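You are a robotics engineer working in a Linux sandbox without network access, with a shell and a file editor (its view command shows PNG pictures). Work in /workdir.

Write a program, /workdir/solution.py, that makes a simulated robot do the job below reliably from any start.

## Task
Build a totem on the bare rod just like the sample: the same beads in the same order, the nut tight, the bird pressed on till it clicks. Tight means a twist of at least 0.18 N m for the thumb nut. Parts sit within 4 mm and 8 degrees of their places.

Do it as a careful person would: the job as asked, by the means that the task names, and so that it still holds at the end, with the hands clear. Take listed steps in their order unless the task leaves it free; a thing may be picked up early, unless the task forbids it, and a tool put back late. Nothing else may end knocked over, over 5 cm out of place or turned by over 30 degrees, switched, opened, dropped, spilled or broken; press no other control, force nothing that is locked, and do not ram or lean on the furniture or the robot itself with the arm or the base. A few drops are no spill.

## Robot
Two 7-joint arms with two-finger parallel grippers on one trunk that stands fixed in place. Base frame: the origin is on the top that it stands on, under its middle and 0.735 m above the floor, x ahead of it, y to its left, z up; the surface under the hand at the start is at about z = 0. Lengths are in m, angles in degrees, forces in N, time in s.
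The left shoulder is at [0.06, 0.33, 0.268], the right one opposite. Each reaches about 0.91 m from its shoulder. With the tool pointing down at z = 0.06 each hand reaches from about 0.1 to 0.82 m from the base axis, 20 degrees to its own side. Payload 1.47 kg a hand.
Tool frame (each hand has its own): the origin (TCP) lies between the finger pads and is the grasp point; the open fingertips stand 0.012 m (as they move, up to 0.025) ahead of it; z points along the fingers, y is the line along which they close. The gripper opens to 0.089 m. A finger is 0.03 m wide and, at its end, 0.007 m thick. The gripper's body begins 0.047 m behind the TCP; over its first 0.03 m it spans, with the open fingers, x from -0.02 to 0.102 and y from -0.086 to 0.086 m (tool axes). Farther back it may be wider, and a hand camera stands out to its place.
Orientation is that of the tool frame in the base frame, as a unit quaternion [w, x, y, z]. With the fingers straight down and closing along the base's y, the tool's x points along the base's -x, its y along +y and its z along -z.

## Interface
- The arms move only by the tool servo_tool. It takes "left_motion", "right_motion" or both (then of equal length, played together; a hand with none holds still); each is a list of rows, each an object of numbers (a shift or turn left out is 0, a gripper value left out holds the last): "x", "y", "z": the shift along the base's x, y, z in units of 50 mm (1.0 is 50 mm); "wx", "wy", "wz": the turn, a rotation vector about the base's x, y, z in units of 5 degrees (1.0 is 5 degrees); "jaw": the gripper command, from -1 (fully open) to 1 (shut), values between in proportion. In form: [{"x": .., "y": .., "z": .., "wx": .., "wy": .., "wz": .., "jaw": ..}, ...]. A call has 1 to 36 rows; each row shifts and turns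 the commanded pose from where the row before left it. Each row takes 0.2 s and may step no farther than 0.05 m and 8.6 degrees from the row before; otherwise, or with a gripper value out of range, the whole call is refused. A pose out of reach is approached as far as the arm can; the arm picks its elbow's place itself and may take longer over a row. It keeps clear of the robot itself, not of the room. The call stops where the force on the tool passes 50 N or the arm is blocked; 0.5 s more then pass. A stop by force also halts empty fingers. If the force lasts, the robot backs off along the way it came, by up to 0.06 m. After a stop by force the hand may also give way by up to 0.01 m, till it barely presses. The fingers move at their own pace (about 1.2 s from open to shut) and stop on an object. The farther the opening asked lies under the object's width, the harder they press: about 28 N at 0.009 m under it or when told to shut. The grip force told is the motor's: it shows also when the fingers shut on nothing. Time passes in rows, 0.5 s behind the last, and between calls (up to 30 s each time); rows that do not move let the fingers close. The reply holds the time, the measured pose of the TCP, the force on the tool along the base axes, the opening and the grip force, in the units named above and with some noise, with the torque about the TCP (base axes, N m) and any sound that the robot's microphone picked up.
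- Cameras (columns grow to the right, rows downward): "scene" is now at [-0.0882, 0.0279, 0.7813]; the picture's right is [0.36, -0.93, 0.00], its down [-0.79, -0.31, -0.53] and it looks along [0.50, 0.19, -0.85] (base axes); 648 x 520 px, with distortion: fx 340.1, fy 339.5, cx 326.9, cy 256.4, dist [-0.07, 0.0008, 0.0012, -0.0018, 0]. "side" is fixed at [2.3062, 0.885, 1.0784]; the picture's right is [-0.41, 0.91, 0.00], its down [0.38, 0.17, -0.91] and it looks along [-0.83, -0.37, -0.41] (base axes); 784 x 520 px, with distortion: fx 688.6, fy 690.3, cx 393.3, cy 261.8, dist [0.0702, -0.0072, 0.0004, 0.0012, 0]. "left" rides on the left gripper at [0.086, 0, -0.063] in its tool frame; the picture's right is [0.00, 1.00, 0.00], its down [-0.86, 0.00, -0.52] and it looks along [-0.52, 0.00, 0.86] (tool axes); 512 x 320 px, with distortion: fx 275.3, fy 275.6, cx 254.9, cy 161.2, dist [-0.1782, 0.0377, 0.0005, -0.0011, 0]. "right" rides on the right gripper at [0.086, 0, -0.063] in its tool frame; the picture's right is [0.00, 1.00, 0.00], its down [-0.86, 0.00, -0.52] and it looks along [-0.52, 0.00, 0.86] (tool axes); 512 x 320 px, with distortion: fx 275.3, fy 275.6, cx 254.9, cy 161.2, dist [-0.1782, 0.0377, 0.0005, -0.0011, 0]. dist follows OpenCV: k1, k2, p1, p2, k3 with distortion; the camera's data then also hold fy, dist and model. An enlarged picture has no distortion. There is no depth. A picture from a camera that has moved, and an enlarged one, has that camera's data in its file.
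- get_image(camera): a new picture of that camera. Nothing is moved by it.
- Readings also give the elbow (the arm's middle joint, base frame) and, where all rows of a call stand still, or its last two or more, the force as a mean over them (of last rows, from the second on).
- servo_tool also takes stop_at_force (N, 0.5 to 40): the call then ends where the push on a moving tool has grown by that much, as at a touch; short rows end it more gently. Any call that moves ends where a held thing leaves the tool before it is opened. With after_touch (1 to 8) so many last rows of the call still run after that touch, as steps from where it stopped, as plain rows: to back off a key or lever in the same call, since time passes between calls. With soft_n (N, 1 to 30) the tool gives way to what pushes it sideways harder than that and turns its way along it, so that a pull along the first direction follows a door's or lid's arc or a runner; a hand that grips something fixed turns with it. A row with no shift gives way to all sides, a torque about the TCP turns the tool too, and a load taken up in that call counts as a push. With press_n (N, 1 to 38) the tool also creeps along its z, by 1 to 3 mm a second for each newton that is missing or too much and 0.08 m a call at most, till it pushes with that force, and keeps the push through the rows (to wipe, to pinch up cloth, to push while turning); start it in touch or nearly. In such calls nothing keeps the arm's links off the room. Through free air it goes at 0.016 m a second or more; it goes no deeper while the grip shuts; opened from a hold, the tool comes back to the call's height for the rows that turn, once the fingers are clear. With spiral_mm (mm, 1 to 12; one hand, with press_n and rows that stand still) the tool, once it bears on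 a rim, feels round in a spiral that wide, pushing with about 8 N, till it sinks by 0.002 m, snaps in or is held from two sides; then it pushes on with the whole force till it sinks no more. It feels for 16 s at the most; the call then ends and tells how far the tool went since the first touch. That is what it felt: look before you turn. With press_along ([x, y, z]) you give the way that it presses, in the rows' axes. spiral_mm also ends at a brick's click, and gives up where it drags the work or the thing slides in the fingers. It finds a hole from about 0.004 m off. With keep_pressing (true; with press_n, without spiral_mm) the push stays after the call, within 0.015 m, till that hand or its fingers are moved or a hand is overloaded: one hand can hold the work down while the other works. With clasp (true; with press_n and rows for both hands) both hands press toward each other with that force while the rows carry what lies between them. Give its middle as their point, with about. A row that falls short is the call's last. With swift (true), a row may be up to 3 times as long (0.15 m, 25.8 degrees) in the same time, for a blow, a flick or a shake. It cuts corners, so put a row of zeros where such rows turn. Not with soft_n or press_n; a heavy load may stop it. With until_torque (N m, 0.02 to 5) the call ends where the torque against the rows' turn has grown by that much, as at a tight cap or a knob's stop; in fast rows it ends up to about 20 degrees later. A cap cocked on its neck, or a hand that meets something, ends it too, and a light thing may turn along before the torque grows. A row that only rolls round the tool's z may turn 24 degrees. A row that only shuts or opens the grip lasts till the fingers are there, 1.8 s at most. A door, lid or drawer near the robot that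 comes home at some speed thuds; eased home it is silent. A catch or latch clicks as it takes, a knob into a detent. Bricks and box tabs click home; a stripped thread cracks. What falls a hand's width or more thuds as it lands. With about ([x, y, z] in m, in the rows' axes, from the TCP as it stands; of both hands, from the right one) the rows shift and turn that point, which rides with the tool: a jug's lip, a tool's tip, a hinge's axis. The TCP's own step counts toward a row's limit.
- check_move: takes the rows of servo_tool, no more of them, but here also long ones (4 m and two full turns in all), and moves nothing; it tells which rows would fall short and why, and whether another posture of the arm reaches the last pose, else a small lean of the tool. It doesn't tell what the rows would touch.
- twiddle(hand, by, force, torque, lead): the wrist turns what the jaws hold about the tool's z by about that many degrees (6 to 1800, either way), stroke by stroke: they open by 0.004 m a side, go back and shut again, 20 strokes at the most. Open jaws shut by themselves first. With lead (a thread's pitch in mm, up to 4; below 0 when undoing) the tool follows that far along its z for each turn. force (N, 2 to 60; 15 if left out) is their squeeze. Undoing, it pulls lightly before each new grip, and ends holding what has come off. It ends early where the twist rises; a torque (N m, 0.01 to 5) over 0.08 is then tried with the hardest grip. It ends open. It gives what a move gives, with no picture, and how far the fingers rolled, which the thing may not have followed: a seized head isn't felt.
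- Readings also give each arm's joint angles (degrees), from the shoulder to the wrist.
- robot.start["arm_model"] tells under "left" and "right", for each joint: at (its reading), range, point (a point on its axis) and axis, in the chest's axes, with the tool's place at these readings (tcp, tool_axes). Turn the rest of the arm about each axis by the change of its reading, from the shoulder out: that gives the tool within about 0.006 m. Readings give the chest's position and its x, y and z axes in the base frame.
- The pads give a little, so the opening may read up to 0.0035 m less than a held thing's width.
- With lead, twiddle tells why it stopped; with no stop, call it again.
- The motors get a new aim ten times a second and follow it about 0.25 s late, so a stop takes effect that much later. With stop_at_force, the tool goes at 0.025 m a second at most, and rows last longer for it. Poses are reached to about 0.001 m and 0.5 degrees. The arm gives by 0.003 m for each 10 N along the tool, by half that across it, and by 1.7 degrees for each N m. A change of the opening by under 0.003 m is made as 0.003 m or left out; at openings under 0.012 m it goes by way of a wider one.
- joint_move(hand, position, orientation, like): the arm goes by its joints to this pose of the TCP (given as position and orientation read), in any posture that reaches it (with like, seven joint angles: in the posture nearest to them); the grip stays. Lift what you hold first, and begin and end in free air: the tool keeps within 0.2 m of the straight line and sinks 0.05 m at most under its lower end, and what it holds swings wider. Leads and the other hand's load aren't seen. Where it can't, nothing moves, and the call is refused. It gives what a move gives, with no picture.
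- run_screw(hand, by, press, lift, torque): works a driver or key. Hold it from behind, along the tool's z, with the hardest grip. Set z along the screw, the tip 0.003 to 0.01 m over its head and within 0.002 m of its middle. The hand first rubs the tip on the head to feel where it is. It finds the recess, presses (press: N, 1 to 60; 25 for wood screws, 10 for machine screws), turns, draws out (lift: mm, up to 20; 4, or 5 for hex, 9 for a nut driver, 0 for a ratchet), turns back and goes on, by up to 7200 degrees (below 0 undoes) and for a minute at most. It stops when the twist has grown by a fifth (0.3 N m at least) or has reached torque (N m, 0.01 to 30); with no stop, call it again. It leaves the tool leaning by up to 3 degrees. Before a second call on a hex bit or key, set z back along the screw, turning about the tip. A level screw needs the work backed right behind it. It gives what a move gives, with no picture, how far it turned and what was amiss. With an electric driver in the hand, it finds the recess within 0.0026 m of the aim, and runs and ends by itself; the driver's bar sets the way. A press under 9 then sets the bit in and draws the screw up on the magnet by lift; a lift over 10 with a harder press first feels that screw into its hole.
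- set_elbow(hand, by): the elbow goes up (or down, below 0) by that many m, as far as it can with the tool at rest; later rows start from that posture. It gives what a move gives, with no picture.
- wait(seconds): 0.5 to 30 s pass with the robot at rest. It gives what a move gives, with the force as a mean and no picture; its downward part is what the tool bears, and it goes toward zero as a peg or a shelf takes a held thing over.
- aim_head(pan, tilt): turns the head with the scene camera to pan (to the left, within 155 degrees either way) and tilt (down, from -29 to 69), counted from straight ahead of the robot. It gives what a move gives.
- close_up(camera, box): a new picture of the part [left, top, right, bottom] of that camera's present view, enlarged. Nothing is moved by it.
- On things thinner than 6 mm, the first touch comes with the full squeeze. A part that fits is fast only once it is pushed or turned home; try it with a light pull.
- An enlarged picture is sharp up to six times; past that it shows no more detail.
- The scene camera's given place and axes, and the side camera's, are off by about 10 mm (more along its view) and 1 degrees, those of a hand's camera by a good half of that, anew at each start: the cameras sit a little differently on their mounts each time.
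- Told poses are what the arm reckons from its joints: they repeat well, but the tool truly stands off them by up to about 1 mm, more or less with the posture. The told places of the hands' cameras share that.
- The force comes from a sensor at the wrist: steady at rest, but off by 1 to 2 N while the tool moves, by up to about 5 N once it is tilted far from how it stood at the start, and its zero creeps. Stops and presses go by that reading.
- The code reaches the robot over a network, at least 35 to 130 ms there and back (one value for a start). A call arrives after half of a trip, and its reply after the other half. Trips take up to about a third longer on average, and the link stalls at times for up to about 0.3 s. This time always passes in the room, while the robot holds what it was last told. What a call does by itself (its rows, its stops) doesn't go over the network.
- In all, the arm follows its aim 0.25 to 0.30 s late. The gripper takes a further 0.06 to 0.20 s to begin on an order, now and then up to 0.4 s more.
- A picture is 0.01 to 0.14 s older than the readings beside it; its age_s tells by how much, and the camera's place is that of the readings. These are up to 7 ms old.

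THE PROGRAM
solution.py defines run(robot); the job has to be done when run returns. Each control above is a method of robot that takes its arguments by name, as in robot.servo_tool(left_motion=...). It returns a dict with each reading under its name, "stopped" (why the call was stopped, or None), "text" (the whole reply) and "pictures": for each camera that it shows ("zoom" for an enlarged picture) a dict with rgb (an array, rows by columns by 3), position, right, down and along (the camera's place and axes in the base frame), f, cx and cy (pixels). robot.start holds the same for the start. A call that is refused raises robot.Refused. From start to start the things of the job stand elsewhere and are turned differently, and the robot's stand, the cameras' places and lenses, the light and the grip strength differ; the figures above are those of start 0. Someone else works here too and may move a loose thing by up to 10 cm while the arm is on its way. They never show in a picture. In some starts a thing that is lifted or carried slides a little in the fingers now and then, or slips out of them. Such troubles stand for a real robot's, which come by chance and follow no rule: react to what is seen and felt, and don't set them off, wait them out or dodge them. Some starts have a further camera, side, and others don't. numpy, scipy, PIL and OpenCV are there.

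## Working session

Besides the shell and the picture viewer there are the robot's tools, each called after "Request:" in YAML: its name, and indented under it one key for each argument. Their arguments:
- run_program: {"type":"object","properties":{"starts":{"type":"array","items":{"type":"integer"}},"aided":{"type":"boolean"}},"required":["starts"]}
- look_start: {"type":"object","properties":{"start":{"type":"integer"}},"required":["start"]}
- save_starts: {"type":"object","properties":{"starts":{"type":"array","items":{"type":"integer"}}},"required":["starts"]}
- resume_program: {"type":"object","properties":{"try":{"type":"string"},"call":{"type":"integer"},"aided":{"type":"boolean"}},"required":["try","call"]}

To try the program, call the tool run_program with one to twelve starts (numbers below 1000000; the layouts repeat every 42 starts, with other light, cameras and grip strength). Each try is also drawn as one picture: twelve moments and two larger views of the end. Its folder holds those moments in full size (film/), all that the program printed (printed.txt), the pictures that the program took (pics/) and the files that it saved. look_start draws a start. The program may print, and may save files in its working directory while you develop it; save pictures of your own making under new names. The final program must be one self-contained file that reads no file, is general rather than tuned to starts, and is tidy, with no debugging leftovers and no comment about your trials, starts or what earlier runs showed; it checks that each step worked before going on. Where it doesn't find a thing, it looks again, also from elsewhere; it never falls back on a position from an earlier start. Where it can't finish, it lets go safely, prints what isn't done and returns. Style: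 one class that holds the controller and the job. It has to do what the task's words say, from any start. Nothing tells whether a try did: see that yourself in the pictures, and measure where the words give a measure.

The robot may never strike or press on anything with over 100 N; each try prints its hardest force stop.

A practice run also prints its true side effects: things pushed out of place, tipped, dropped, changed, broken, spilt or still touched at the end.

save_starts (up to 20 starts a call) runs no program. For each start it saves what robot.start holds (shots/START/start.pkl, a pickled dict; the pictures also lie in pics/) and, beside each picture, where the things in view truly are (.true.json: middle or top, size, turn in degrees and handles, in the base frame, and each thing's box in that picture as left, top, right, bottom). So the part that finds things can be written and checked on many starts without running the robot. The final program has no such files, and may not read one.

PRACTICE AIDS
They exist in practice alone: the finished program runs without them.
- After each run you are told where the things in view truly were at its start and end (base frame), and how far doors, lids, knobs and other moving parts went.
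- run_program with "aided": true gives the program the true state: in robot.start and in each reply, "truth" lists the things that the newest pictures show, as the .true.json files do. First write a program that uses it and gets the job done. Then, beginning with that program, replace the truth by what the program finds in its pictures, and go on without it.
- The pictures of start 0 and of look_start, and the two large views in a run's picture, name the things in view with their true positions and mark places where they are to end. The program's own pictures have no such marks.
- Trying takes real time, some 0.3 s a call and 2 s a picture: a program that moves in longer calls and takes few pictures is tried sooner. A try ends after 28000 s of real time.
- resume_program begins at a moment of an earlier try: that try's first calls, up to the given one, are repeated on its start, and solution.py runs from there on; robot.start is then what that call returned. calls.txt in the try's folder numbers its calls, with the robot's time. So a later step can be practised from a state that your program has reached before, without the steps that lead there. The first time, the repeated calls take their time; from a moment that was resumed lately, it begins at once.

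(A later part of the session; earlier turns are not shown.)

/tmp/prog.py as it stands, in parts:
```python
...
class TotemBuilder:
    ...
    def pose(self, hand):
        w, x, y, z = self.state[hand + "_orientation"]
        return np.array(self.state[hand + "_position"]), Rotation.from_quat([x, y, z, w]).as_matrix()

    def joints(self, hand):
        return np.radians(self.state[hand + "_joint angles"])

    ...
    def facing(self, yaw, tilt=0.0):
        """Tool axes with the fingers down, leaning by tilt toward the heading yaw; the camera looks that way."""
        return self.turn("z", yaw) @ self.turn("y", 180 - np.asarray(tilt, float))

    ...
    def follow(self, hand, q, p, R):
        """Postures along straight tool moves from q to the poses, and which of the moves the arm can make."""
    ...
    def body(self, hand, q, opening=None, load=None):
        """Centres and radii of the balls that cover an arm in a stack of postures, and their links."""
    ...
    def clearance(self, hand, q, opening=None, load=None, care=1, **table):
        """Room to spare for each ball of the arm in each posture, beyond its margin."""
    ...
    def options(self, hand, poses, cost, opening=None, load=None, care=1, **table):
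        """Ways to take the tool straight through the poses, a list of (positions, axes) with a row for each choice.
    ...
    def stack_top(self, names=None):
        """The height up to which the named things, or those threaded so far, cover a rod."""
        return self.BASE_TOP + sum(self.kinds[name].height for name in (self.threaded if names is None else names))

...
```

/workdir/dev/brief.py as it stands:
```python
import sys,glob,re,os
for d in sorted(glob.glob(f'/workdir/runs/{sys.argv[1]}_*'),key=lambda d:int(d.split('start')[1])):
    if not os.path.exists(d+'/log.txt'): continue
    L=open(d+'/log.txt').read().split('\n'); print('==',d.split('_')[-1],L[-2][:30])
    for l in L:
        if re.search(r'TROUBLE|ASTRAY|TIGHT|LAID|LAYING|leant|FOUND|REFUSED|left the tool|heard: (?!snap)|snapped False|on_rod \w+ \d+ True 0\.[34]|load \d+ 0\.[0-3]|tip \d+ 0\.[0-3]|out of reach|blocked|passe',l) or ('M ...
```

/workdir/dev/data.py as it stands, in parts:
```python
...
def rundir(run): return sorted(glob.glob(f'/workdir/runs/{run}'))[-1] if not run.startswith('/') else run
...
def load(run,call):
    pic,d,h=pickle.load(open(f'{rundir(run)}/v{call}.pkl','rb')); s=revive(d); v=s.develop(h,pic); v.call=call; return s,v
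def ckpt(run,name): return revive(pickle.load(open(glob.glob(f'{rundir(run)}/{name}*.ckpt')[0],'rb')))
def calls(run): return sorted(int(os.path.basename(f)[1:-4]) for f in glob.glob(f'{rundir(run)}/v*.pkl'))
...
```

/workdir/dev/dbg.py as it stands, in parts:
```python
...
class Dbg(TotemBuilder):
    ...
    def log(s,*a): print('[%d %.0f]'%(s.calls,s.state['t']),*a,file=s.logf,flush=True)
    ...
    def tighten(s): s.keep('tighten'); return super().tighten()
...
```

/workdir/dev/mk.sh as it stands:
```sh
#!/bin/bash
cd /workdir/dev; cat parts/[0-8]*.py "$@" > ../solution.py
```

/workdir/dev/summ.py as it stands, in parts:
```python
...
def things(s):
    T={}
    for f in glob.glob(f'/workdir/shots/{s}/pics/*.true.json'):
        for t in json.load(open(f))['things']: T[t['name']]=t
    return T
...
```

Request:
run_program:
  starts: [69,70,72,74]
  aided: true

```text
start 69: the program ran to its end; ended at 1045 s after 652 calls; force stops 0; side effects: none; picture: runs/049_start69/film.png
truly, at the start (base frame, m): totem stand middle [0.459, 0.158, 0.144], turned 147.0 degrees; ball bead middle [0.419, 0.005, 0.02], turned -143.0 degrees; saucer bead middle [0.623, 0.34, 0.009], turned -100.0 degrees; melon bead middle [0.666, 0.114, 0.018], turned -69.0 degrees; drum bead middle [0.271, 0.152, 0.015], turned 71.0 degrees; diamond bead middle [0.198, 0.062, 0.015], turned 7.0 degrees; bell bead middle [0.541, 0.049, 0.017], turned 109.0 degrees; berry bead middle [0.548, 0.263, 0.014], turned -155.0 degrees; thumb nut middle [0.595, 0.201, 0.007], turned 130.0 degrees; bird finial middle [0.353, 0.084, 0.012], turned 137.0 degrees; sample totem middle [0.353, 0.39, 0.163], turned 8.0 degrees; cone bead middle [0.495, -0.014, 0.016],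 turned 45.0 degrees; barrel bead middle [0.361, -0.021, 0.023], turned 45.0 degrees
truly, at the end (base frame, m): totem stand middle [0.459, 0.158, 0.144], turned 147.0 degrees; ball bead middle [0.459, 0.156, 0.065], turned -99.0 degrees; saucer bead middle [0.458, 0.157, 0.094], turned -132.0 degrees; melon bead middle [0.46, 0.157, 0.121], turned -86.0 degrees; drum bead middle [0.46, 0.158, 0.154], turned -154.0 degrees; diamond bead middle [0.459, 0.157, 0.184], turned 76.0 degrees; bell bead middle [0.459, 0.158, 0.216], turned -169.0 degrees; berry bead middle [0.458, 0.158, 0.246], turned 171.0 degrees; thumb nut middle [0.459, 0.158, 0.267], turned -7.0 degrees; bird finial middle [0.46, 0.157, 0.303], turned 169.0 degrees; sample totem middle [0.353, 0.39, 0.163], turned 8.0 degrees
The ball: dropped for the test.
The ball: it moved, or something is in the way.
The saucer: dropped for the test.
The melon: dropped for the test.
The drum: dropped for the test.
The diamond: dropped for the test.
The bell: dropped for the test.
The berry: dropped for the test.
The nut: dropped for the test.
The nut: it slid to the fingertips.
The nut: it slid to the fingertips.
The bird: dropped for the test.

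start 70: the program crashed; ended at 728 s after 531 calls; force stops 0; side effects: totem teal ball on the floor; picture: runs/049_start70/film.png
truly, at the start (base frame, m): totem stand middle [0.47, 0.272, 0.144], turned 50.0 degrees; ball bead middle [0.534, 0.074, 0.02], turned 56.0 degrees; saucer bead middle [0.424, 0.087, 0.009], turned 143.0 degrees; melon bead middle [0.567, 0.421, 0.018], turned -108.0 degrees; drum bead middle [0.348, 0.116, 0.015], turned -58.0 degrees; diamond bead middle [0.271, -0.072, 0.015], turned 137.0 degrees; bell bead middle [0.663, 0.161, 0.017], turned -93.0 degrees; berry bead middle [0.332, 0.197, 0.014], turned -51.0 degrees; thumb nut middle [0.632, 0.053, 0.007], turned 138.0 degrees; bird finial middle [0.583, 0.212, 0.012], turned -33.0 degrees; sample totem middle [0.342, 0.409, 0.163], turned 69.0 degrees; cone bead middle [0.495, -0.014, 0.016], turned 45.0 degrees; barrel bead middle [0.361, -0.021, 0.023], turned 45.0 degrees
truly, at the end (base frame, m): totem stand middle [0.471, 0.272, 0.144], turned 50.0 degrees; ball bead middle [1.151, 0.01, -0.711], turned 159.0 degrees; saucer bead middle [0.47, 0.271, 0.054], turned 114.0 degrees; melon bead middle [0.471, 0.272, 0.081], turned -162.0 degrees; drum bead middle [0.47, 0.272, 0.114], turned -44.0 degrees; diamond bead middle [0.471, 0.272, 0.144], turned -162.0 degrees; bell bead middle [0.471, 0.273, 0.176], turned -11.0 degrees; berry bead middle [0.47, 0.272, 0.207], turned 66.0 degrees; thumb nut middle [0.471, 0.272, 0.274], turned 78.0 degrees; bird finial middle [0.47, 0.272, 0.305], turned 10.0 degrees; sample totem middle [0.342, 0.409, 0.163], turned 69.0 degrees
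The ball: dropped for the test.
The saucer: dropped for the test.
The melon: dropped for the test.
The drum: dropped for the test.
The diamond: dropped for the test.
The bell: dropped for the test.
The berry: dropped for the test.
The nut: the lift was stopped.
The nut: dropped for the test.
The bird: dropped for the test.
Traceback (most recent call last):
  File "solution.py", line 1481, in run
    s=Drop(robot); s.rng=np.random.default_rng(int(robot.start['left_position'][0]*10000)); s.todo='ball saucer melon drum diamond bell berry nut bird'.split(); s.work()
                                                                                                                                                                 ~~~~~~^^
  File "solution.py", line 1452, in work
    try: super().work()
         ~~~~~~~~~~~~^^
  File "solution.py", line 1358, in work
    self.press_bird()
    ~~~~~~~~~~~~~~~^^
  File "solution.py", line 1441, in press_bird
    def press_bird(s): s.keep('press'); s.log('snapped',s.snapped); return super().press_bird()
                                                                           ~~~~~~~~~~~~~~~~~~^^
  File "solution.py", line 1342, in press_bird
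    beak = self.topmost.axes[:, 0]
           ^^^^^^^^^^^^^^^^^
AttributeError: 'NoneType' object has no attribute 'axes'

start 72: the program crashed; ended at 839 s after 731 calls; force stops 0; side effects: none; picture: runs/049_start72/film.png
truly, at the start (base frame, m): totem stand middle [0.477, 0.156, 0.144], turned 42.0 degrees; ball bead middle [0.639, 0.199, 0.02], turned -114.0 degrees; saucer bead middle [0.668, 0.302, 0.009], turned 41.0 degrees; melon bead middle [0.466, 0.342, 0.018], turned -114.0 degrees; drum bead middle [0.332, 0.071, 0.015], turned -14.0 degrees; diamond bead middle [0.388, 0.259, 0.015], turned 163.0 degrees; bell bead middle [0.755, 0.268, 0.017], turned 163.0 degrees; berry bead middle [0.557, 0.286, 0.014], turned 40.0 degrees; thumb nut middle [0.625, 0.074, 0.007], turned 14.0 degrees; bird finial middle [0.434, 0.027, 0.012], turned -58.0 degrees; sample totem middle [0.344, 0.432, 0.163], turned 62.0 degrees; cone bead middle [0.495, -0.014, 0.016], turned 45.0 degrees; barrel bead middle [0.361, -0.021, 0.023], turned 45.0 degrees
truly, at the end (base frame, m): totem stand middle [0.477, 0.156, 0.144], turned 42.0 degrees; ball bead middle [0.699, 0.3, 0.023], turned -169.0 degrees; saucer bead middle [0.651, 0.309, 0.009], turned 50.0 degrees; melon bead middle [0.478, 0.156, 0.063], turned 142.0 degrees; drum bead middle [0.477, 0.155, 0.096], turned -21.0 degrees; diamond bead middle [0.478, 0.156, 0.126], turned -133.0 degrees; bell bead middle [0.744, 0.28, 0.017], turned 169.0 degrees; berry bead middle [0.477, 0.156, 0.155], turned 112.0 degrees; bird finial middle [0.383, 0.036, 0.012], turned -85.0 degrees; barrel bead middle [0.361, -0.021, 0.023], turned 45.0 degrees; cone bead middle [0.495, -0.014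, 0.016], turned 45.0 degrees
: it moved, or something is in the way.
The saucer: it moved, or something is in the way.
The saucer: it moved, or something is in the way.
The saucer: it moved, or something is in the way.
The saucer: it moved, or something is in the way.
The melon: dropped for the test.
The drum: dropped for the test.
The diamond: dropped for the test.
The bell: it moved, or something is in the way.
The bell: it moved, or something is in the way.
The bell: it moved, or something is in the way.
The bell: dropped for the test.
The bell: it moved, or something is in the way.
The bell: it moved, or something is in the way.
The bell: it moved, or something is in the way.
The bell: it moved, or something is in the way.
The bell: it moved, or something is in the way.
The bell: it moved, or something is in the way.
The berry: it moved, or something is in the way.
The berry: dropped for the test.
The nut: dropped for the test.
The nut: the lift was stopped.
The nut: it slid to the fingertips.
The bird: dropped for the test.
The bird: it is out of reach.
The bird: it is out of reach.
The bird: it is out of reach.
The bird: it is out of reach.
The bird: it is out of reach.
The bird: it is out of reach.
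The bird: it is out of reach.
The bird: it is out of reach.
The bird: it is out of reach.
Traceback (most recent call last):
  File "solution.py", line 1481, in run
    s=Drop(robot); s.rng=np.random.default_rng(int(robot.start['left_position'][0]*10000)); s.todo='ball saucer melon drum diamond bell berry nut bird'.split(); s.work()
                                                                                                                                                                 ~~~~~~^^
  File "solution.py", line 1452, in work
    try: super().work()
         ~~~~~~~~~~~~^^
  File "solution.py", line 1358, in work
    self.press_bird()
    ~~~~~~~~~~~~~~~^^
  File "solution.py", line 1441, in press_bird
    def press_bird(s): s.keep('press'); s.log('snapped',s.snapped); return super().press_bird()
                                                                           ~~~~~~~~~~~~~~~~~~^^
  File "solution.py", line 1342, in press_bird
    beak = self.topmost.axes[:, 0]
           ^^^^^^^^^^^^^^^^^
AttributeError: 'NoneType' object has no attribute 'axes'

start 74: the program ran to its end; ended at 1042 s after 640 calls; force stops 0; side effects: none; picture: runs/049_start74/film.png
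truly, at the start (base frame, m): totem stand middle [0.205, 0.251, 0.144], turned -6.0 degrees; ball bead middle [0.138, 0.062, 0.02], turned -37.0 degrees; saucer bead middle [0.201, 0.529, 0.009], turned -27.0 degrees; melon bead middle [0.252, 0.396, 0.018], turned -71.0 degrees; drum bead middle [0.427, 0.056, 0.015], turned -56.0 degrees; diamond bead middle [0.427, 0.31, 0.015], turned -170.0 degrees; bell bead middle [0.443, 0.616, 0.017], turned 176.0 degrees; berry bead middle [0.383, 0.415, 0.014], turned 46.0 degrees; thumb nut middle [0.535, 0.625, 0.007], turned -50.0 degrees; bird finial middle [0.46, 0.462, 0.012], turned 45.0 degrees; cone bead middle [0.46, 0.24, 0.016], turned 90.0 degrees; sample totem middle [0.051, 0.483, 0.163], turned 98.0 degrees
truly, at the end (base frame, m): totem stand middle [0.205, 0.251, 0.144], turned -6.0 degrees; ball bead middle [0.205, 0.25, 0.065], turned -157.0 degrees; saucer bead middle [0.203, 0.251, 0.094], turned 2.0 degrees; melon bead middle [0.204, 0.252, 0.121], turned -76.0 degrees; drum bead middle [0.204, 0.251, 0.154], turned 67.0 degrees; diamond bead middle [0.205, 0.25, 0.184], turned 52.0 degrees; bell bead middle [0.204, 0.252, 0.216], turned -61.0 degrees; berry bead middle [0.204, 0.251, 0.246], turned -58.0 degrees; thumb nut middle [0.205, 0.251, 0.267], turned 151.0 degrees; bird finial middle [0.204, 0.252, 0.303], turned -62.0 degrees; sample totem middle [0.062, 0.478, 0.163], turned 105.0 degrees
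The ball: it moved, or something is in the way.
The ball: dropped for the test.
The saucer: dropped for the test.
The melon: dropped for the test.
The drum: dropped for the test.
The diamond: dropped for the test.
The bell: the lift was stopped.
The bell: dropped for the test.
The bell: it moved, or something is in the way.
The berry: dropped for the test.
The nut: dropped for the test.
The bird: dropped for the test.
```

```bash
cd /workdir/dev; sed -i 's/print(.  .,re.sub/print("  ",re.sub/' brief.py; python brief.py 049 | grep -v "LAYING\|thud" | sed "s/array(//g; s/np.float64//" | cut -c1-150 | head -120
```

```text
== start69 [652 1045] end cpu 66
   [76 115] FOUND ball ([0.4091, 0.004 , 0.0237]), [-0.9341, -0.2885,  0.2101]), (0.73), 'err [-0.9 -0.  -0.3] tilt 78')
   [84 127] TROUBLE it moved, or something is in the way
   [88 130] FOUND ball ([0.4093, 0.0039, 0.0237]), [-0.9013, -0.3493,  0.256 ]), (0.56), 'err [-0.7 -0.1 -0.3] tilt 78')
   [135 191] FOUND saucer ([0.6526, 0.3263, 0.009 ]), [-0.,  0.,  1.]), (0.89), 'err [-0.4 -0.7  0. ] tilt 0')
   [197 276] FOUND melon ([0.7114, 0.1135, 0.0227]), [ 0.9866,  0.0296, -0.1602]), (0.76), 'err [-0.6 -0.5 -0.3] tilt 97')
   [245 349] FOUND drum ([0.283 , 0.1137, 0.0202]), [0.4424, 0.8963, 0.0298]), (0.58), 'err [ 0.  -0.3 -0.8] tilt 90')
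   [247 352] TIGHT drum [ 73. -22. -30. 158. -16.  42. -60.]
   [261 367]   tip 259 0.29 [ 0.9 -0.2 -3.9] lean -90 err [ 0.1 -2.  -4. ] REL(tool) [-4.3  0.8 -1.7]
   [296 415] FOUND diamond ([0.2774, 0.241 , 0.02  ]), [-0.2687,  0.6242,  0.7336]), (0.73), 'err [-0.6 -1.   0. ] tilt 42')
   [346 476] FOUND bell ([0.5527, 0.0481, 0.017 ]), [-0., -0.,  1.]), (0.77), 'err [ 0.7  0.1 -0. ] tilt 0')
   [390 529] FOUND berry ([0.4236, 0.2968, 0.0135]), [ 0., -0.,  1.]), (0.8), 'err [-0.4 -0.2 -0.5] tilt 0')
   [392 534] ASTRAY [-14.  -2.  20. 116.  -0.  62. -29.] [  4.  -2.   2. 116.  -1.  61. -28.]
   [435 582] FOUND nut ([0.5823, 0.141 , 0.007 ]), [0., 0., 1.]), (0.79), 'err [ 0.3 -2.   0. ] tilt 180')
   [446 594] TROUBLE it slid to the fingertips
   [450 604]    servo l [0.591, 0.057, 0.036]  o 0.0259 0.9 stopped in row 3 (left hand): the held thing left the tool 
   [456 609] FOUND nut ([0.5907, 0.0564, 0.007 ]), [ 0.,  0., -1.]), (0.68), 'err [-0.3 -0.6 -0. ] tilt 180')
   [492 651] TROUBLE it slid to the fingertips
   [503 669] FOUND nut ([ 0.3477, -0.1229,  0.0144]), [-0.8299,  0.5578, -0.0075]), (0.51), 'err [-0.3 -0.9  0.4] tilt 90')
   [529 702]   on_rod nut 529 True 0.48 [-0.  -0.2  8.2]
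   [529 702] LAID nut [0.459, 0.158, 0.274] 0
   [601 991] FOUND bird ([0.3629, 0.0933, 0.0238]), [-0., -0.,  1.]), (0.75), 'err [-1.1  0.3 -0.2] tilt 0')
== start70 [531 728] end cpu 55
   [107 166] TROUBLE END the ball is nowhere to be seen
   [129 200] FOUND saucer ([0.4069, 0.0815, 0.009 ]), [0., 0., 1.]), (0.91), 'err [-0.1 -0.5  0. ] tilt 0')
   [181 272] FOUND melon ([0.5983, 0.3464, 0.018 ]), [ 0., -0.,  1.]), (0.76), 'err [ 0.3  0.4 -0. ] tilt 180')
   [235 344] FOUND drum ([0.4005, 0.1296, 0.015 ]), [0., 0., 1.]), (0.91), 'err [-0.5 -0.4 -0. ] tilt 0')
   [291 417] FOUND diamond ([ 0.2644, -0.0584,  0.015 ]), [0., 0., 1.]), (0.92), 'err [-0.6 -0.4 -0. ] tilt 0')
   [334 473] FOUND bell ([0.7031, 0.1383, 0.017 ]), [-0.,  0.,  1.]), (0.8), 'err [ 0.1 -0.7  0. ] tilt 0')
   [378 530] FOUND berry ([0.2756, 0.271 , 0.0178]), [-0.8154, -0.5359,  0.2189]), (0.63), 'err [-0.4 -1.  -0.2] tilt 101')
   [416 578]    servo l [0.6321, 0.0522, 0.1085]  o 0.0227 0.1 stopped in row 3 (left hand): the held thing left the tool 
   [416 578] TROUBLE the lift was stopped
   [422 588] FOUND nut ([0.6216, 0.0475, 0.007 ]), [ 0., -0.,  1.]), (0.77), 'err [-0.4 -0.5 -0. ] tilt 0')
   [445 618] FOUND nut ([0.7348, 0.1546, 0.0149]), [ 0.6605, -0.7505,  0.0211]), (0.43), 'err [-0.2 -1.4  0.9] tilt 90')
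   [471 656] LAID nut [0.47, 0.272, 0.274] 0
   [491 682] FOUND bird ([0.5712, 0.202 , 0.0238]), [-0.,  0.,  1.]), (0.79), 'err [ 0.2 -1.  -0.2] tilt 0')
   [531 728] snapped False
== start72 [731 839] end cpu 90
   [29 51] ASTRAY [-88. -56.  55.  82.  35.  91.  71.] [-76. -41.  64.  83.  14.  84.  84.]
   [83 120] FOUND ball ([0.7179, 0.2882, 0.0237]), [-0.0098, -0.6137,  0.7895]), (0.81), 'err [ 0.9 -0.8 -0.3] tilt 39')
   [83 120] TROUBLE it is out of reach
   [87 123] FOUND ball ([0.7178, 0.2881, 0.0237]), [-0.042 , -0.6059,  0.7944]), (0.77), 'err [ 0.8 -0.9 -0.3] tilt 39')
   [87 123] TROUBLE it is out of reach
   [91 126] FOUND ball ([0.718 , 0.2882, 0.0237]), [-0.0487, -0.6052,  0.7946]), (0.78), 'err [ 1.  -0.8 -0.3] tilt 39')
   [91 126] TROUBLE it is out of reach
   [95 128] FOUND ball ([0.7179, 0.2881, 0.0237]), [-0.0387, -0.601 ,  0.7983]), (0.78), 'err [ 0.9 -0.9 -0.3] tilt 39')
   [95 128] TROUBLE it is out of reach
   [99 130] FOUND ball ([0.7178, 0.2881, 0.0237]), [-0.0381, -0.6019,  0.7977]), (0.77), 'err [ 0.8 -0.9 -0.3] tilt 39')
   [99 130] TROUBLE it is out of reach
   [103 133] FOUND ball ([0.7179, 0.2882, 0.0237]), [-0.0444, -0.6051,  0.7949]), (0.78), 'err [ 0.9 -0.8 -0.3] tilt 39')
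   [103 133] TROUBLE it is out of reach
   [107 136] FOUND ball ([0.7178, 0.2881, 0.0237]), [-0.0447, -0.6049,  0.795 ]), (0.77), 'err [ 0.8 -0.9 -0.3] tilt 39')
   [107 136] TROUBLE it is out of reach
   [111 138] FOUND ball ([0.718 , 0.2882, 0.0237]), [-0.0666, -0.6035,  0.7946]), (0.77), 'err [ 1.  -0.8 -0.3] tilt 39')
   [111 138] TROUBLE it is out of reach
   [115 140] FOUND ball ([0.7179, 0.2881, 0.0237]), [-0.0459, -0.6045,  0.7953]), (0.77), 'err [ 0.9 -0.9 -0.3] tilt 39')
   [115 140] TROUBLE it is out of reach
   [115 140] TROUBLE END the ball is not on the rod
   [122 149] TROUBLE it moved, or something is in the way
   [126 152] FOUND saucer ([0.6689, 0.3043, 0.009 ]), [-0.,  0.,  1.]), (0.83), 'err [ 1.9  0.3 -0. ] tilt 0')
   [133 159] TROUBLE it moved, or something is in the way
   [137 162] FOUND saucer ([0.6687, 0.3044, 0.009 ]), [-0.,  0.,  1.]), (0.84), 'err [ 1.7  0.4 -0. ] tilt 0')
   [144 169] TROUBLE it moved, or something is in the way
   [148 171] FOUND saucer ([0.6686, 0.3044, 0.009 ]), [0., 0., 1.]), (0.82), 'err [ 1.6  0.4 -0. ] tilt 0')
   [155 179] TROUBLE it moved, or something is in the way
   [159 181] FOUND saucer ([0.6687, 0.3044, 0.009 ]), [-0.,  0.,  1.]), (0.86), 'err [ 1.7  0.4 -0. ] tilt 0')
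   [166 188] TROUBLE it moved, or something is in the way
   [170 191] FOUND saucer ([0.668 , 0.3044, 0.009 ]), [-0.,  0.,  1.]), (0.85), 'err [ 1.   0.4 -0. ] tilt 0')
   [177 198] TROUBLE it moved, or something is in the way
   [181 200] FOUND saucer ([0.668 , 0.3046, 0.009 ]), [0., 0., 1.]), (0.85), 'err [ 1.   0.6 -0. ] tilt 0')
   [188 207] TROUBLE it moved, or something is in the way
   [192 209] FOUND saucer ([0.6679, 0.3044, 0.009 ]), [0., 0., 1.]), (0.86), 'err [ 0.9  0.4 -0. ] tilt 0')
   [199 216] TROUBLE it moved, or something is in the way
   [203 219] FOUND saucer ([0.6681, 0.3043, 0.009 ]), [-0.,  0.,  1.]), (0.85), 'err [ 1.1  0.3 -0. ] tilt 0')
   [210 226] TROUBLE it moved, or something is in the way
   [214 228] FOUND saucer ([0.6668, 0.3047, 0.009 ]), [-0.,  0.,  1.]), (0.86), 'err [ 1.8 -0.3 -0. ] tilt 0')
   [221 235] TROUBLE it moved, or something is in the way
   [221 235] TROUBLE END the saucer is not on the rod
   [247 264] FOUND melon ([0.5418, 0.3799, 0.018 ]), [ 0., -0.,  1.]), (0.74), 'err [ 1.8 -0.1  0. ] tilt 180')
   [302 352] FOUND drum ([0.3465, 0.0952, 0.015 ]), [ 0., -0.,  1.]), (0.87), 'err [1.5 0.2 0. ] tilt 0')
   [358 421] FOUND diamond ([0.3628, 0.2577, 0.019 ]), [-0.0935, -0.6709,  0.7356]), (0.91), 'err [ 0.8  0.7 -1. ] tilt 42')
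   [404 478] TROUBLE it moved, or something is in the way
   [410 488] FOUND bell ([0.7614, 0.267 , 0.017 ]), [-0.,  0.,  1.]), (0.75), 'err [ 1.4  0.  -0. ] tilt 0')
   [418 497] TROUBLE it moved, or something is in the way
   [422 499] FOUND bell ([0.7615, 0.2669, 0.017 ]), [-0.,  0.,  1.]), (0.79), 'err [ 1.5 -0.1 -0. ] tilt 0')
   [429 506] TROUBLE it moved, or something is in the way
   [433 510] FOUND bell ([0.7613, 0.2668, 0.017 ]), [-0.,  0.,  1.]), (0.81), 'err [ 1.3 -0.2 -0. ] tilt 0')
   [450 529] FOUND bell ([0.7443, 0.2802, 0.017 ]), [ 0., -0.,  1.]), (0.79), 'err [ 0.3  0.2 -0. ] tilt 0')
   [457 536] TROUBLE it moved, or something is in the way
   [461 539] FOUND bell ([0.745 , 0.2804, 0.017 ]), [-0.,  0.,  1.]), (0.81), 'err [ 1.   0.4 -0. ] tilt 0')
   [468 546] TROUBLE it moved, or something is in the way
   [472 548] FOUND bell ([0.745 , 0.2802, 0.017 ]), [-0.,  0.,  1.]), (0.78), 'err [ 1.   0.2 -0. ] tilt 0')
   [479 555] TROUBLE it moved, or something is in the way
   [483 558] FOUND bell ([0.7451, 0.2801, 0.017 ]), [-0.,  0.,  1.]), (0.77), 'err [ 1.1  0.1 -0. ] tilt 0')
   [490 565] TROUBLE it moved, or something is in the way
   [494 567] FOUND bell ([0.7451, 0.2802, 0.017 ]), [-0.,  0.,  1.]), (0.8), 'err [ 1.1  0.2 -0. ] tilt 0')
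   [501 574] TROUBLE it moved, or something is in the way
   [505 577] FOUND bell ([0.7451, 0.2804, 0.017 ]), [-0.,  0.,  1.]), (0.77), 'err [ 1.1  0.4 -0. ] tilt 0')
   [512 584] TROUBLE it moved, or something is in the way
   [512 584] TROUBLE END the bell is not on the rod
   [520 594] TROUBLE it moved, or something is in the way
   [524 597] FOUND berry ([0.6191, 0.3662, 0.0135]), [-0., -0.,  1.]), (0.86), 'err [ 2.1  0.2 -0.5] tilt 0')
   [542 617] FOUND berry ([0.5711, 0.3614, 0.0177]), [ 0.0367, -0.7826,  0.6215]), (0.89), 'err [ 1.1  0.4 -0.3] tilt 126')
   [594 679] FOUND nut ([0.6761, 0.1144, 0.007 ]), [-0., -0., -1.]), (0.67), 'err [1.1 0.4 0. ] tilt 180')
   [604 691]    servo l [0.6757, 0.1148, 0.1084]  o 0.0261 0.4 stopped in row 3 (left hand): the held thing left the tool 
   [604 691] TROUBLE the lift was stopped
   [609 696] FOUND nut ([0.6742, 0.1134, 0.007 ]), [0., 0., 1.]), (0.66), 'err [ 0.2 -1.6  0. ] tilt 180')
   [644 737] TROUBLE it slid to the fingertips
   [655 756] FOUND nut ([0.308 , 0.0882, 0.007 ]), [0., 0., 1.]), (0.72), 'err [ 1.   0.2 -0. ] tilt 0')
   [680 788] LAID nut [0.477, 0.156, 0.274] 0
   [699 813] FOUND bird ([0.3846, 0.0353, 0.0128]), [-0.9897, -0.0751,  0.1219]), (0.7), 'err [ 1.6 -0.7  0.8] tilt 84')
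   [699 813] TROUBLE it is out of reach
   [703 817] FOUND bird ([0.3853, 0.0348, 0.0128]), [-0.9916, -0.0434,  0.1219]), (0.61), 'err [ 2.3 -1.2  0.8] tilt 84')
   [703 817] TROUBLE it is out of reach
   [707 820] FOUND bird ([0.3855, 0.0346, 0.0128]), [-0.9919, -0.0365,  0.1219]), (0.57), 'err [ 2.5 -1.4  0.8] tilt 84')
   [707 820] TROUBLE it is out of reach
   [711 823] FOUND bird ([0.3855, 0.0348, 0.0128]), [-0.992 , -0.0334,  0.1219]), (0.57), 'err [ 2.5 -1.2  0.8] tilt 84')
   [711 823] TROUBLE it is out of reach
   [715 827] FOUND bird ([0.3855, 0.035 , 0.0128]), [-0.9917, -0.0404,  0.1219]), (0.57), 'err [ 2.5 -1.   0.8] tilt 84')
   [715 827] TROUBLE it is out of reach
```

```bash
cd /workdir/dev; python brief.py 049 | sed -n '/start74/,$p' | grep -v "LAYING" | sed "s/array(//g; s/np.float64//" | cut -c1-150; cat > t.py <<'E'
from data import *
run='049_start74'; last=None
for c in calls(run):
    b=pickle.load(open(f'{rundir(run)}/v{c}.pkl','rb'))[1]; t=b['truth'].get('sample')
    k=(tuple(t['centre']),t['yaw']) if t else None
    if k!=last: print(c,k,'prev call',pc if last else None); last=k
    pc=c
E
python t.py
```

```text
== start74 [640 1042] end cpu 52
   [1 2]    servo r [0.665, -0.33, 0.3964]  o 0.0889 0.1  ['right hand out of reach, approached as far as the arm can: row 7 (row 7: the arm is stretc
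   [77 130] TROUBLE it moved, or something is in the way
   [81 133] FOUND ball ([0.1988, 0.0085, 0.02  ]), [0., 0., 1.]), (0.7), 'err [-1.2 -0.5 -0. ] tilt 0')
   [100 154] FOUND ball ([0.1824, 0.0232, 0.0238]), [-0.3953, -0.4719,  0.7881]), (0.8), 'err [-0.6  0.2 -0.2] tilt 39')
   [153 234] FOUND saucer ([0.1638, 0.5159, 0.009 ]), [-0.,  0.,  1.]), (0.84), 'err [-1.2 -0.1  0. ] tilt 0')
   [204 303] FOUND melon ([0.2409, 0.4429, 0.0229]), [ 0.2287, -0.9521, -0.2028]), (0.47), 'err [-1.1  0.9 -0.1] tilt 83')
   [258 368] FOUND drum ([0.4661, 0.128 , 0.015 ]), [ 0., -0.,  1.]), (0.86), 'err [-0.9  0.   0. ] tilt 180')
   [290 407]   on_rod drum 290 True 0.49 [ 0.3 -0.7  0.4]
   [309 431] FOUND diamond ([0.3404, 0.3477, 0.015 ]), [-0.,  0.,  1.]), (0.88), 'err [-0.6 -0.3 -0. ] tilt 180')
   [348 475]    servo l [0.4416, 0.6171, 0.107]  o 0.0457 0.0 stopped in row 3 (left hand): the held thing left the tool 
   [348 475] TROUBLE the lift was stopped
   [353 481] FOUND bell ([0.4097, 0.5968, 0.017 ]), [-0.,  0.,  1.]), (0.86), 'err [-0.3 -0.2 -0. ] tilt 0')
   [372 505] FOUND bell ([0.4181, 0.4952, 0.0226]), [ 0.5798, -0.5758, -0.5764]), (0.85), 'err [-0.9 -0.8  0.6] tilt 126')
   [379 515] TROUBLE it moved, or something is in the way
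   [384 521] FOUND bell ([0.418 , 0.4946, 0.0223]), [ 0.5879, -0.6285, -0.5094]), (0.7), 'err [-1.  -1.4  0.3] tilt 126')
   [440 599]   on_rod bell 440 True 0.41 [-0.8  1.1  0.7]
   [460 624] FOUND berry ([0.3756, 0.4692, 0.0135]), [ 0., -0.,  1.]), (0.81), 'err [-1.4  0.2 -0.5] tilt 180')
   [504 677] FOUND nut ([0.5336, 0.5995, 0.007 ]), [0., 0., 1.]), (0.72), 'err [-1.4 -0.5  0. ] tilt 0')
   [532 706] LAID nut [0.205, 0.251, 0.274] 0
   [542 745]    twidd l [0.2045, 0.2509, 0.2925]  o 0.0443 0.1  ['the left upper arm leant on something, up to 8 N', 'fingers rolled: 100.0', 'strokes
   [543 748]    servo l [0.2044, 0.2507, 0.2924]  o 0.0443 0.0  ['the left upper arm leant on something, up to 5 N']
   [544 756]    twidd l [0.2046, 0.2507, 0.2922]  o 0.0421 0.1  ['the left upper arm leant on something, up to 7 N', 'fingers rolled: 100.0', 'strokes
   [546 766]    twidd l [0.2045, 0.2508, 0.2918]  o 0.0436 0.0  ['the left upper arm leant on something, up to 5 N', 'fingers rolled: 100.0', 'strokes
   [547 770]    servo l [0.2045, 0.2513, 0.2919]  o 0.0436 0.1  ['the left upper arm leant on something, up to 6 N']
   [548 778]    twidd l [0.2049, 0.251, 0.2914]  o 0.0439 0.0  ['the left upper arm leant on something, up to 5 N', 'fingers rolled: 100.0', 'strokes:
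   [549 781]    servo l [0.2047, 0.2504, 0.2916]  o 0.0439 0.0  ['the left upper arm leant on something, up to 6 N']
   [550 788]    twidd l [0.2043, 0.2506, 0.2912]  o 0.0446 0.0  ['the left upper arm leant on something, up to 5 N', 'fingers rolled: 100.0', 'strokes
   [551 792]    servo l [0.2049, 0.2505, 0.2913]  o 0.0446 0.0  ['the left upper arm leant on something, up to 5 N']
   [552 800]    twidd l [0.2043, 0.2507, 0.2908]  o 0.0443 0.1  ['the left upper arm leant on something, up to 6 N', 'fingers rolled: 100.0', 'strokes
   [554 811]    twidd l [0.2046, 0.2508, 0.2903]  o 0.0421 0.1  ['the left upper arm leant on something, up to 5 N', 'fingers rolled: 100.0', 'strokes
   [555 814]    servo l [0.2045, 0.2509, 0.2906]  o 0.0418 0.0  ['the left upper arm leant on something, up to 5 N']
   [556 822]    twidd l [0.2049, 0.2509, 0.2903]  o 0.0436 0.0  ['the left upper arm leant on something, up to 5 N', 'fingers rolled: 100.0', 'strokes
   [557 825]    servo l [0.2045, 0.2507, 0.2905]  o 0.0436 0.0  ['the left upper arm leant on something, up to 5 N']
   [558 833]    twidd l [0.2047, 0.2508, 0.29]  o 0.0446 0.1  ['the left upper arm leant on something, up to 5 N', 'fingers rolled: 100.0', 'strokes: 
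   [559 836]    servo l [0.2044, 0.2506, 0.2894]  o 0.0446 0.0  ['the left upper arm leant on something, up to 5 N']
   [560 844]    twidd l [0.2047, 0.2506, 0.2891]  o 0.0446 0.2  ['the left upper arm leant on something, up to 5 N', 'fingers rolled: 100.0', 'strokes
   [561 847]    servo l [0.2047, 0.2504, 0.2897]  o 0.0446 0.1  ['the left upper arm leant on something, up to 5 N']
   [562 855]    twidd l [0.2043, 0.2505, 0.2893]  o 0.0436 0.1  ['the left upper arm leant on something, up to 5 N', 'fingers rolled: 100.0', 'strokes
   [563 858]    servo l [0.2046, 0.2503, 0.2882]  o 0.0436 0.0  ['the left upper arm leant on something, up to 5 N']
   [564 866]    twidd l [0.2043, 0.2506, 0.2886]  o 0.0421 0.2  ['the left upper arm leant on something, up to 6 N', 'fingers rolled: 100.0', 'strokes
   [570 899]    twidd l [0.2043, 0.2507, 0.2878]  o 0.0443 0.1  ['the left upper arm leant on something, up to 5 N', 'fingers rolled: 100.0', 'strokes
   [603 999] FOUND bird ([0.4309, 0.3992, 0.0128]), [-0.5394, -0.8332,  0.1219]), (0.57), 'err [-0.1 -1.8 -0.2] tilt 84')
5 ((0.051, 0.483, 0.163), 98.0) prev call None
588 ((0.062, 0.478, 0.163), 105.0) prev call 532
```

```bash
cd /workdir/dev; ls ../runs/049_start74/*tighten*; cat > r_x.py <<'E'
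class X(Dbg):
    def command(s,c,**a):
        r=super().command(c,**a); q=s.joints('left'); R=s.pose('left')[1]
        cl=s.clearance('left',q[None],care=0,work='stand')[0]; link=s.body('left',q[None])[2]
        s.log(c[:5],np.degrees(q).round(),'yaw %.0f'%np.degrees(np.arctan2(R[1,1],R[0,1])),'room %.0f link %d'%(1000*cl[link<6].min(),link[cl[link<6].argmin()]),r['left_elbow'])
        if s.calls>550: raise SystemExit
        return r
def run(robot):
    s=X(robot,'/workdir/runs/049_start74/532_tighten.ckpt')
    try: s.tighten()
    except SystemExit: pass
E
./mk.sh dbg.py r_x.py
```

```text
../runs/049_start74/532_tighten.ckpt
```

Request:
resume_program:
  try: "049_start74"
  call: 532
  aided: true

```text
start 74: the program ran to its end; ended at 792 s after 19 calls; force stops 0; side effects: none; picture: runs/050_start74/film.png
truly, at the start (base frame, m): totem stand middle [0.205, 0.251, 0.144], turned -6.0 degrees; ball bead middle [0.138, 0.062, 0.02], turned -37.0 degrees; saucer bead middle [0.201, 0.529, 0.009], turned -27.0 degrees; melon bead middle [0.252, 0.396, 0.018], turned -71.0 degrees; drum bead middle [0.427, 0.056, 0.015], turned -56.0 degrees; diamond bead middle [0.427, 0.31, 0.015], turned -170.0 degrees; bell bead middle [0.443, 0.616, 0.017], turned 176.0 degrees; berry bead middle [0.383, 0.415, 0.014], turned 46.0 degrees; thumb nut middle [0.535, 0.625, 0.007], turned -50.0 degrees; bird finial middle [0.46, 0.462, 0.012], turned 45.0 degrees; cone bead middle [0.46, 0.24, 0.016], turned 90.0 degrees; sample totem middle [0.051, 0.483, 0.163], turned 98.0 degrees
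truly, at the end (base frame, m): totem stand middle [0.205, 0.251, 0.144], turned -6.0 degrees; ball bead middle [0.205, 0.25, 0.065], turned -157.0 degrees; saucer bead middle [0.203, 0.251, 0.094], turned 2.0 degrees; melon bead middle [0.204, 0.252, 0.121], turned -75.0 degrees; drum bead middle [0.204, 0.251, 0.154], turned 68.0 degrees; diamond bead middle [0.205, 0.25, 0.184], turned 52.0 degrees; bell bead middle [0.204, 0.252, 0.216], turned -60.0 degrees; berry bead middle [0.204, 0.251, 0.247], turned -58.0 degrees; thumb nut middle [0.205, 0.251, 0.272], turned -113.0 degrees; bird finial middle [0.446, 0.447, 0.012], turned -5.0 degrees; barrel bead middle [0.37, 0.14, 0.023], turned 90.0 degrees; sample totem middle [0.061, 0.478, 0.163], turned 105.0 degrees; cone bead middle [0.46, 0.24, 0.016], turned 90.0 degrees
```

```bash
cd /workdir/dev; cat ../runs/050_*/log.txt | sed 's/ l \[.*o 0.0... 0.. //' | cut -c1-130
```

```text
[532 707] ==== CKPT tighten cpu 0
[533 708] servo [  32.  -62.   -0.  136.   -1.  104. -129.] yaw 110 room 44 link 1 [-0.1371, 0.453, 0.454]
[534 710] joint [ 11. -64.   7. 137.   7. 105. -94.] yaw 160 room 72 link 1 [-0.176, 0.369, 0.445]
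[535 711] joint [ -8. -66.  15. 139.  14. 106. -58.] yaw -150 room 53 link 1 [-0.1808, 0.2799, 0.436]
[536 714] servo [ -7. -71.  17. 151.  16.  99. -58.] yaw -150 room 55 link 1 [-0.197, 0.283, 0.4099]
[537 715] servo [ -7. -71.  17. 150.  16.  99. -58.] yaw -150 room 55 link 1 [-0.197, 0.283, 0.4099]
[538 723]    twidd ['fingers rolled: 100.0', 'strokes: 2']
[538 723] twidd [  44.  -67.   -8.  151.   -7.   95. -120.] yaw 110 room 20 link 1 [-0.115, 0.5082, 0.43]
[539 726] servo [  8. -68.  11. 151.  10.  96. -47.] yaw -149 room 74 link 1 [-0.1919, 0.354, 0.4249]
[540 734]    twidd ['fingers rolled: 100.0', 'strokes: 2']
[540 734] twidd [  51.  -68.  -11.  151.  -11.   96. -114.] yaw 110 room 5 link 1 [-0.09, 0.5341, 0.425]
[541 737] servo [ 15. -67.   7. 152.   6.  95. -41.] yaw -150 room 67 link 1 [-0.1811, 0.39, 0.431]
[542 745]    twidd ['the left upper arm leant on something, up to 7 N', 'fingers rolled: 100.0', 'strokes: 2']
[542 745] twidd [  55.  -69.  -13.  151.  -12.   97. -111.] yaw 110 room -3 link 1 [-0.075, 0.5458, 0.4221]
[543 748]    servo ['the left upper arm leant on something, up to 5 N']
[543 748] servo [ 19. -66.   5. 152.   5.  95. -39.] yaw -150 room 63 link 1 [-0.1762, 0.406, 0.4331]
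[544 756]    twidd ['the left upper arm leant on something, up to 7 N', 'fingers rolled: 100.0', 'strokes: 2']
[544 756] twidd [  57.  -69.  -14.  151.  -13.   97. -110.] yaw 110 room -7 link 1 [-0.0679, 0.5521, 0.4189]
[545 759]    servo ['the left upper arm leant on something, up to 5 N']
[545 759] servo [ 20. -66.   4. 152.   4.  95. -37.] yaw -150 room 61 link 1 [-0.1731, 0.413, 0.4339]
[546 766]    twidd ['the left upper arm leant on something, up to 6 N', 'fingers rolled: 100.0', 'strokes: 2']
[546 766] twidd [  57.  -69.  -14.  151.  -13.   97. -109.] yaw 111 room -7 link 1 [-0.068, 0.5519, 0.4202]
[547 770] servo [ 21. -67.   4. 152.   4.  95. -37.] yaw -150 room 61 link 1 [-0.173, 0.414, 0.4329]
[548 778]    twidd ['the left upper arm leant on something, up to 5 N', 'fingers rolled: 100.0', 'strokes: 2']
[548 778] twidd [  58.  -69.  -14.  151.  -14.   97. -109.] yaw 110 room -8 link 1 [-0.067, 0.5531, 0.4189]
[549 781]    servo ['the left upper arm leant on something, up to 5 N']
[549 781] servo [ 21. -66.   4. 152.   4.  94. -37.] yaw -150 room 61 link 1 [-0.1729, 0.4151, 0.433]
[550 788]    twidd ['the left upper arm leant on something, up to 6 N', 'fingers rolled: 100.0', 'strokes: 2']
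[550 788] twidd [  58.  -70.  -14.  151.  -13.   97. -109.] yaw 110 room -8 link 1 [-0.0672, 0.554, 0.4178]
[551 792] servo [ 21. -66.   4. 152.   4.  94. -37.] yaw -150 room 61 link 1 [-0.1719, 0.4148, 0.4331]
```

```bash
cd /workdir/dev; cat > t.py <<'E'
from data import *
for run in sorted(glob.glob('/workdir/runs/04[29]_*')):
    if not glob.glob(run+'/*tighten.ckpt'): continue
    s=ckpt(run,'*_tighten'); e=ckpt(run,'*_bird'); 
    place=s.things['stand'].position+(s.stack_top()+.019)*s.UP; yaws=np.arange(0,360,20.); p=np.tile(place,(len(yaws),1))
    poses=[(p+.06*s.UP,s.facing(yaws))]+[(p,s.facing(yaws-100*k)) for k in(0,.5,1)]
    o=next(s.options('left',poses,0*yaws,opening=.046,work='stand'),None)
    if o is None: continue
    i,q=o; q=q[None]; Q=[]
    for P,R in poses[1:]: q=s.follow('left',q,P[i:i+1],R[i:i+1])[0][:,-1]; Q.append(q[0])
    qe=e.joints('left')[None]; qe=s.follow('left',qe,poses[-1][0][i:i+1],poses[-1][1][i:i+1])[0][0,-1]
    link=s.body('left',q)[2]; rm=lambda q:1000*s.clearance('left',q[None],care=0,work='stand')[0][link<6].min()
    print(run[-8:],'plan',np.degrees(Q[0]).round()[[0,2,6]],np.degrees(Q[-1]).round(),'real end',np.degrees(qe).round(),'room %.0f %.0f'%(rm(Q[-1]),rm(qe)))
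print(np.degrees(s.arms['left'].range).round().tolist())
E
python t.py
```

```text
2_start1 plan [-28.  19.  84.] [ -2. -41.  -0. 141.  -0.  80.  -2.] real end [  3. -41.  -3. 141.  -2.  80.   1.] room 86 83
_start49 plan [-39.  19.  91.] [ -7. -55.  -0. 148.  -0.  87.  13.] real end [ -2. -55.  -3. 148.  -2.  87.  16.] room 136 136
_start50 plan [-20.  38. 118.] [-19.  -1.  37. 107.   0.  74.  18.] real end [  8.  -1.  10. 107.   0.  74.  18.] room 140 140
_start51 plan [-18.  39.  -0.] [ -14.   -5.   35.  110.    3.   73. -100.] real end [ 13.  -4.   9. 110.   1.  73. -98.] room 140 140
_start52 plan [ 50. -26. -34.] [  60.  -12.  -35.  116.   -7.   73. -133.] real end [  21.   -9.    1.  116.    0.   73. -139.] room 140 140
_start53 plan [ 63. -31. -25.] [  79.  -21.  -44.  120.  -15.   75. -120.] real end [  27.  -14.   -0.  121.   -0.   73. -133.] room 140 140
_start57 plan [ 40. -26. -42.] [  57.  -23.  -40.  123.  -15.   76. -136.] real end [  23.  -18.  -12.  124.   -4.   74. -147.] room 140 140
_start58 plan [21.  1. 62.] [ 22.  -1.   0. 108.   0.  74. -38.] real end [ 12.  -1.  10. 108.   0.  74. -38.] room 141 141
_start69 plan [ 17.   6. -37.] [  23.   -9.   -0.  116.   -0.   73. -137.] real end [  20.   -9.    3.  116.    0.   73. -137.] room 140 140
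_start74 plan [ -8.  18. -59.] [  29.  -66.   -0.  151.   -0.   95. -131.] real end [  59.  -70.  -15.  151.  -14.   98. -108.] room 51 -12
[[-175.0, 175.0], [-116.0, 118.0], [-175.0, 175.0], [-3.0, 181.0], [-175.0, 175.0], [-95.0, 178.0], [-175.0, 175.0]]
```

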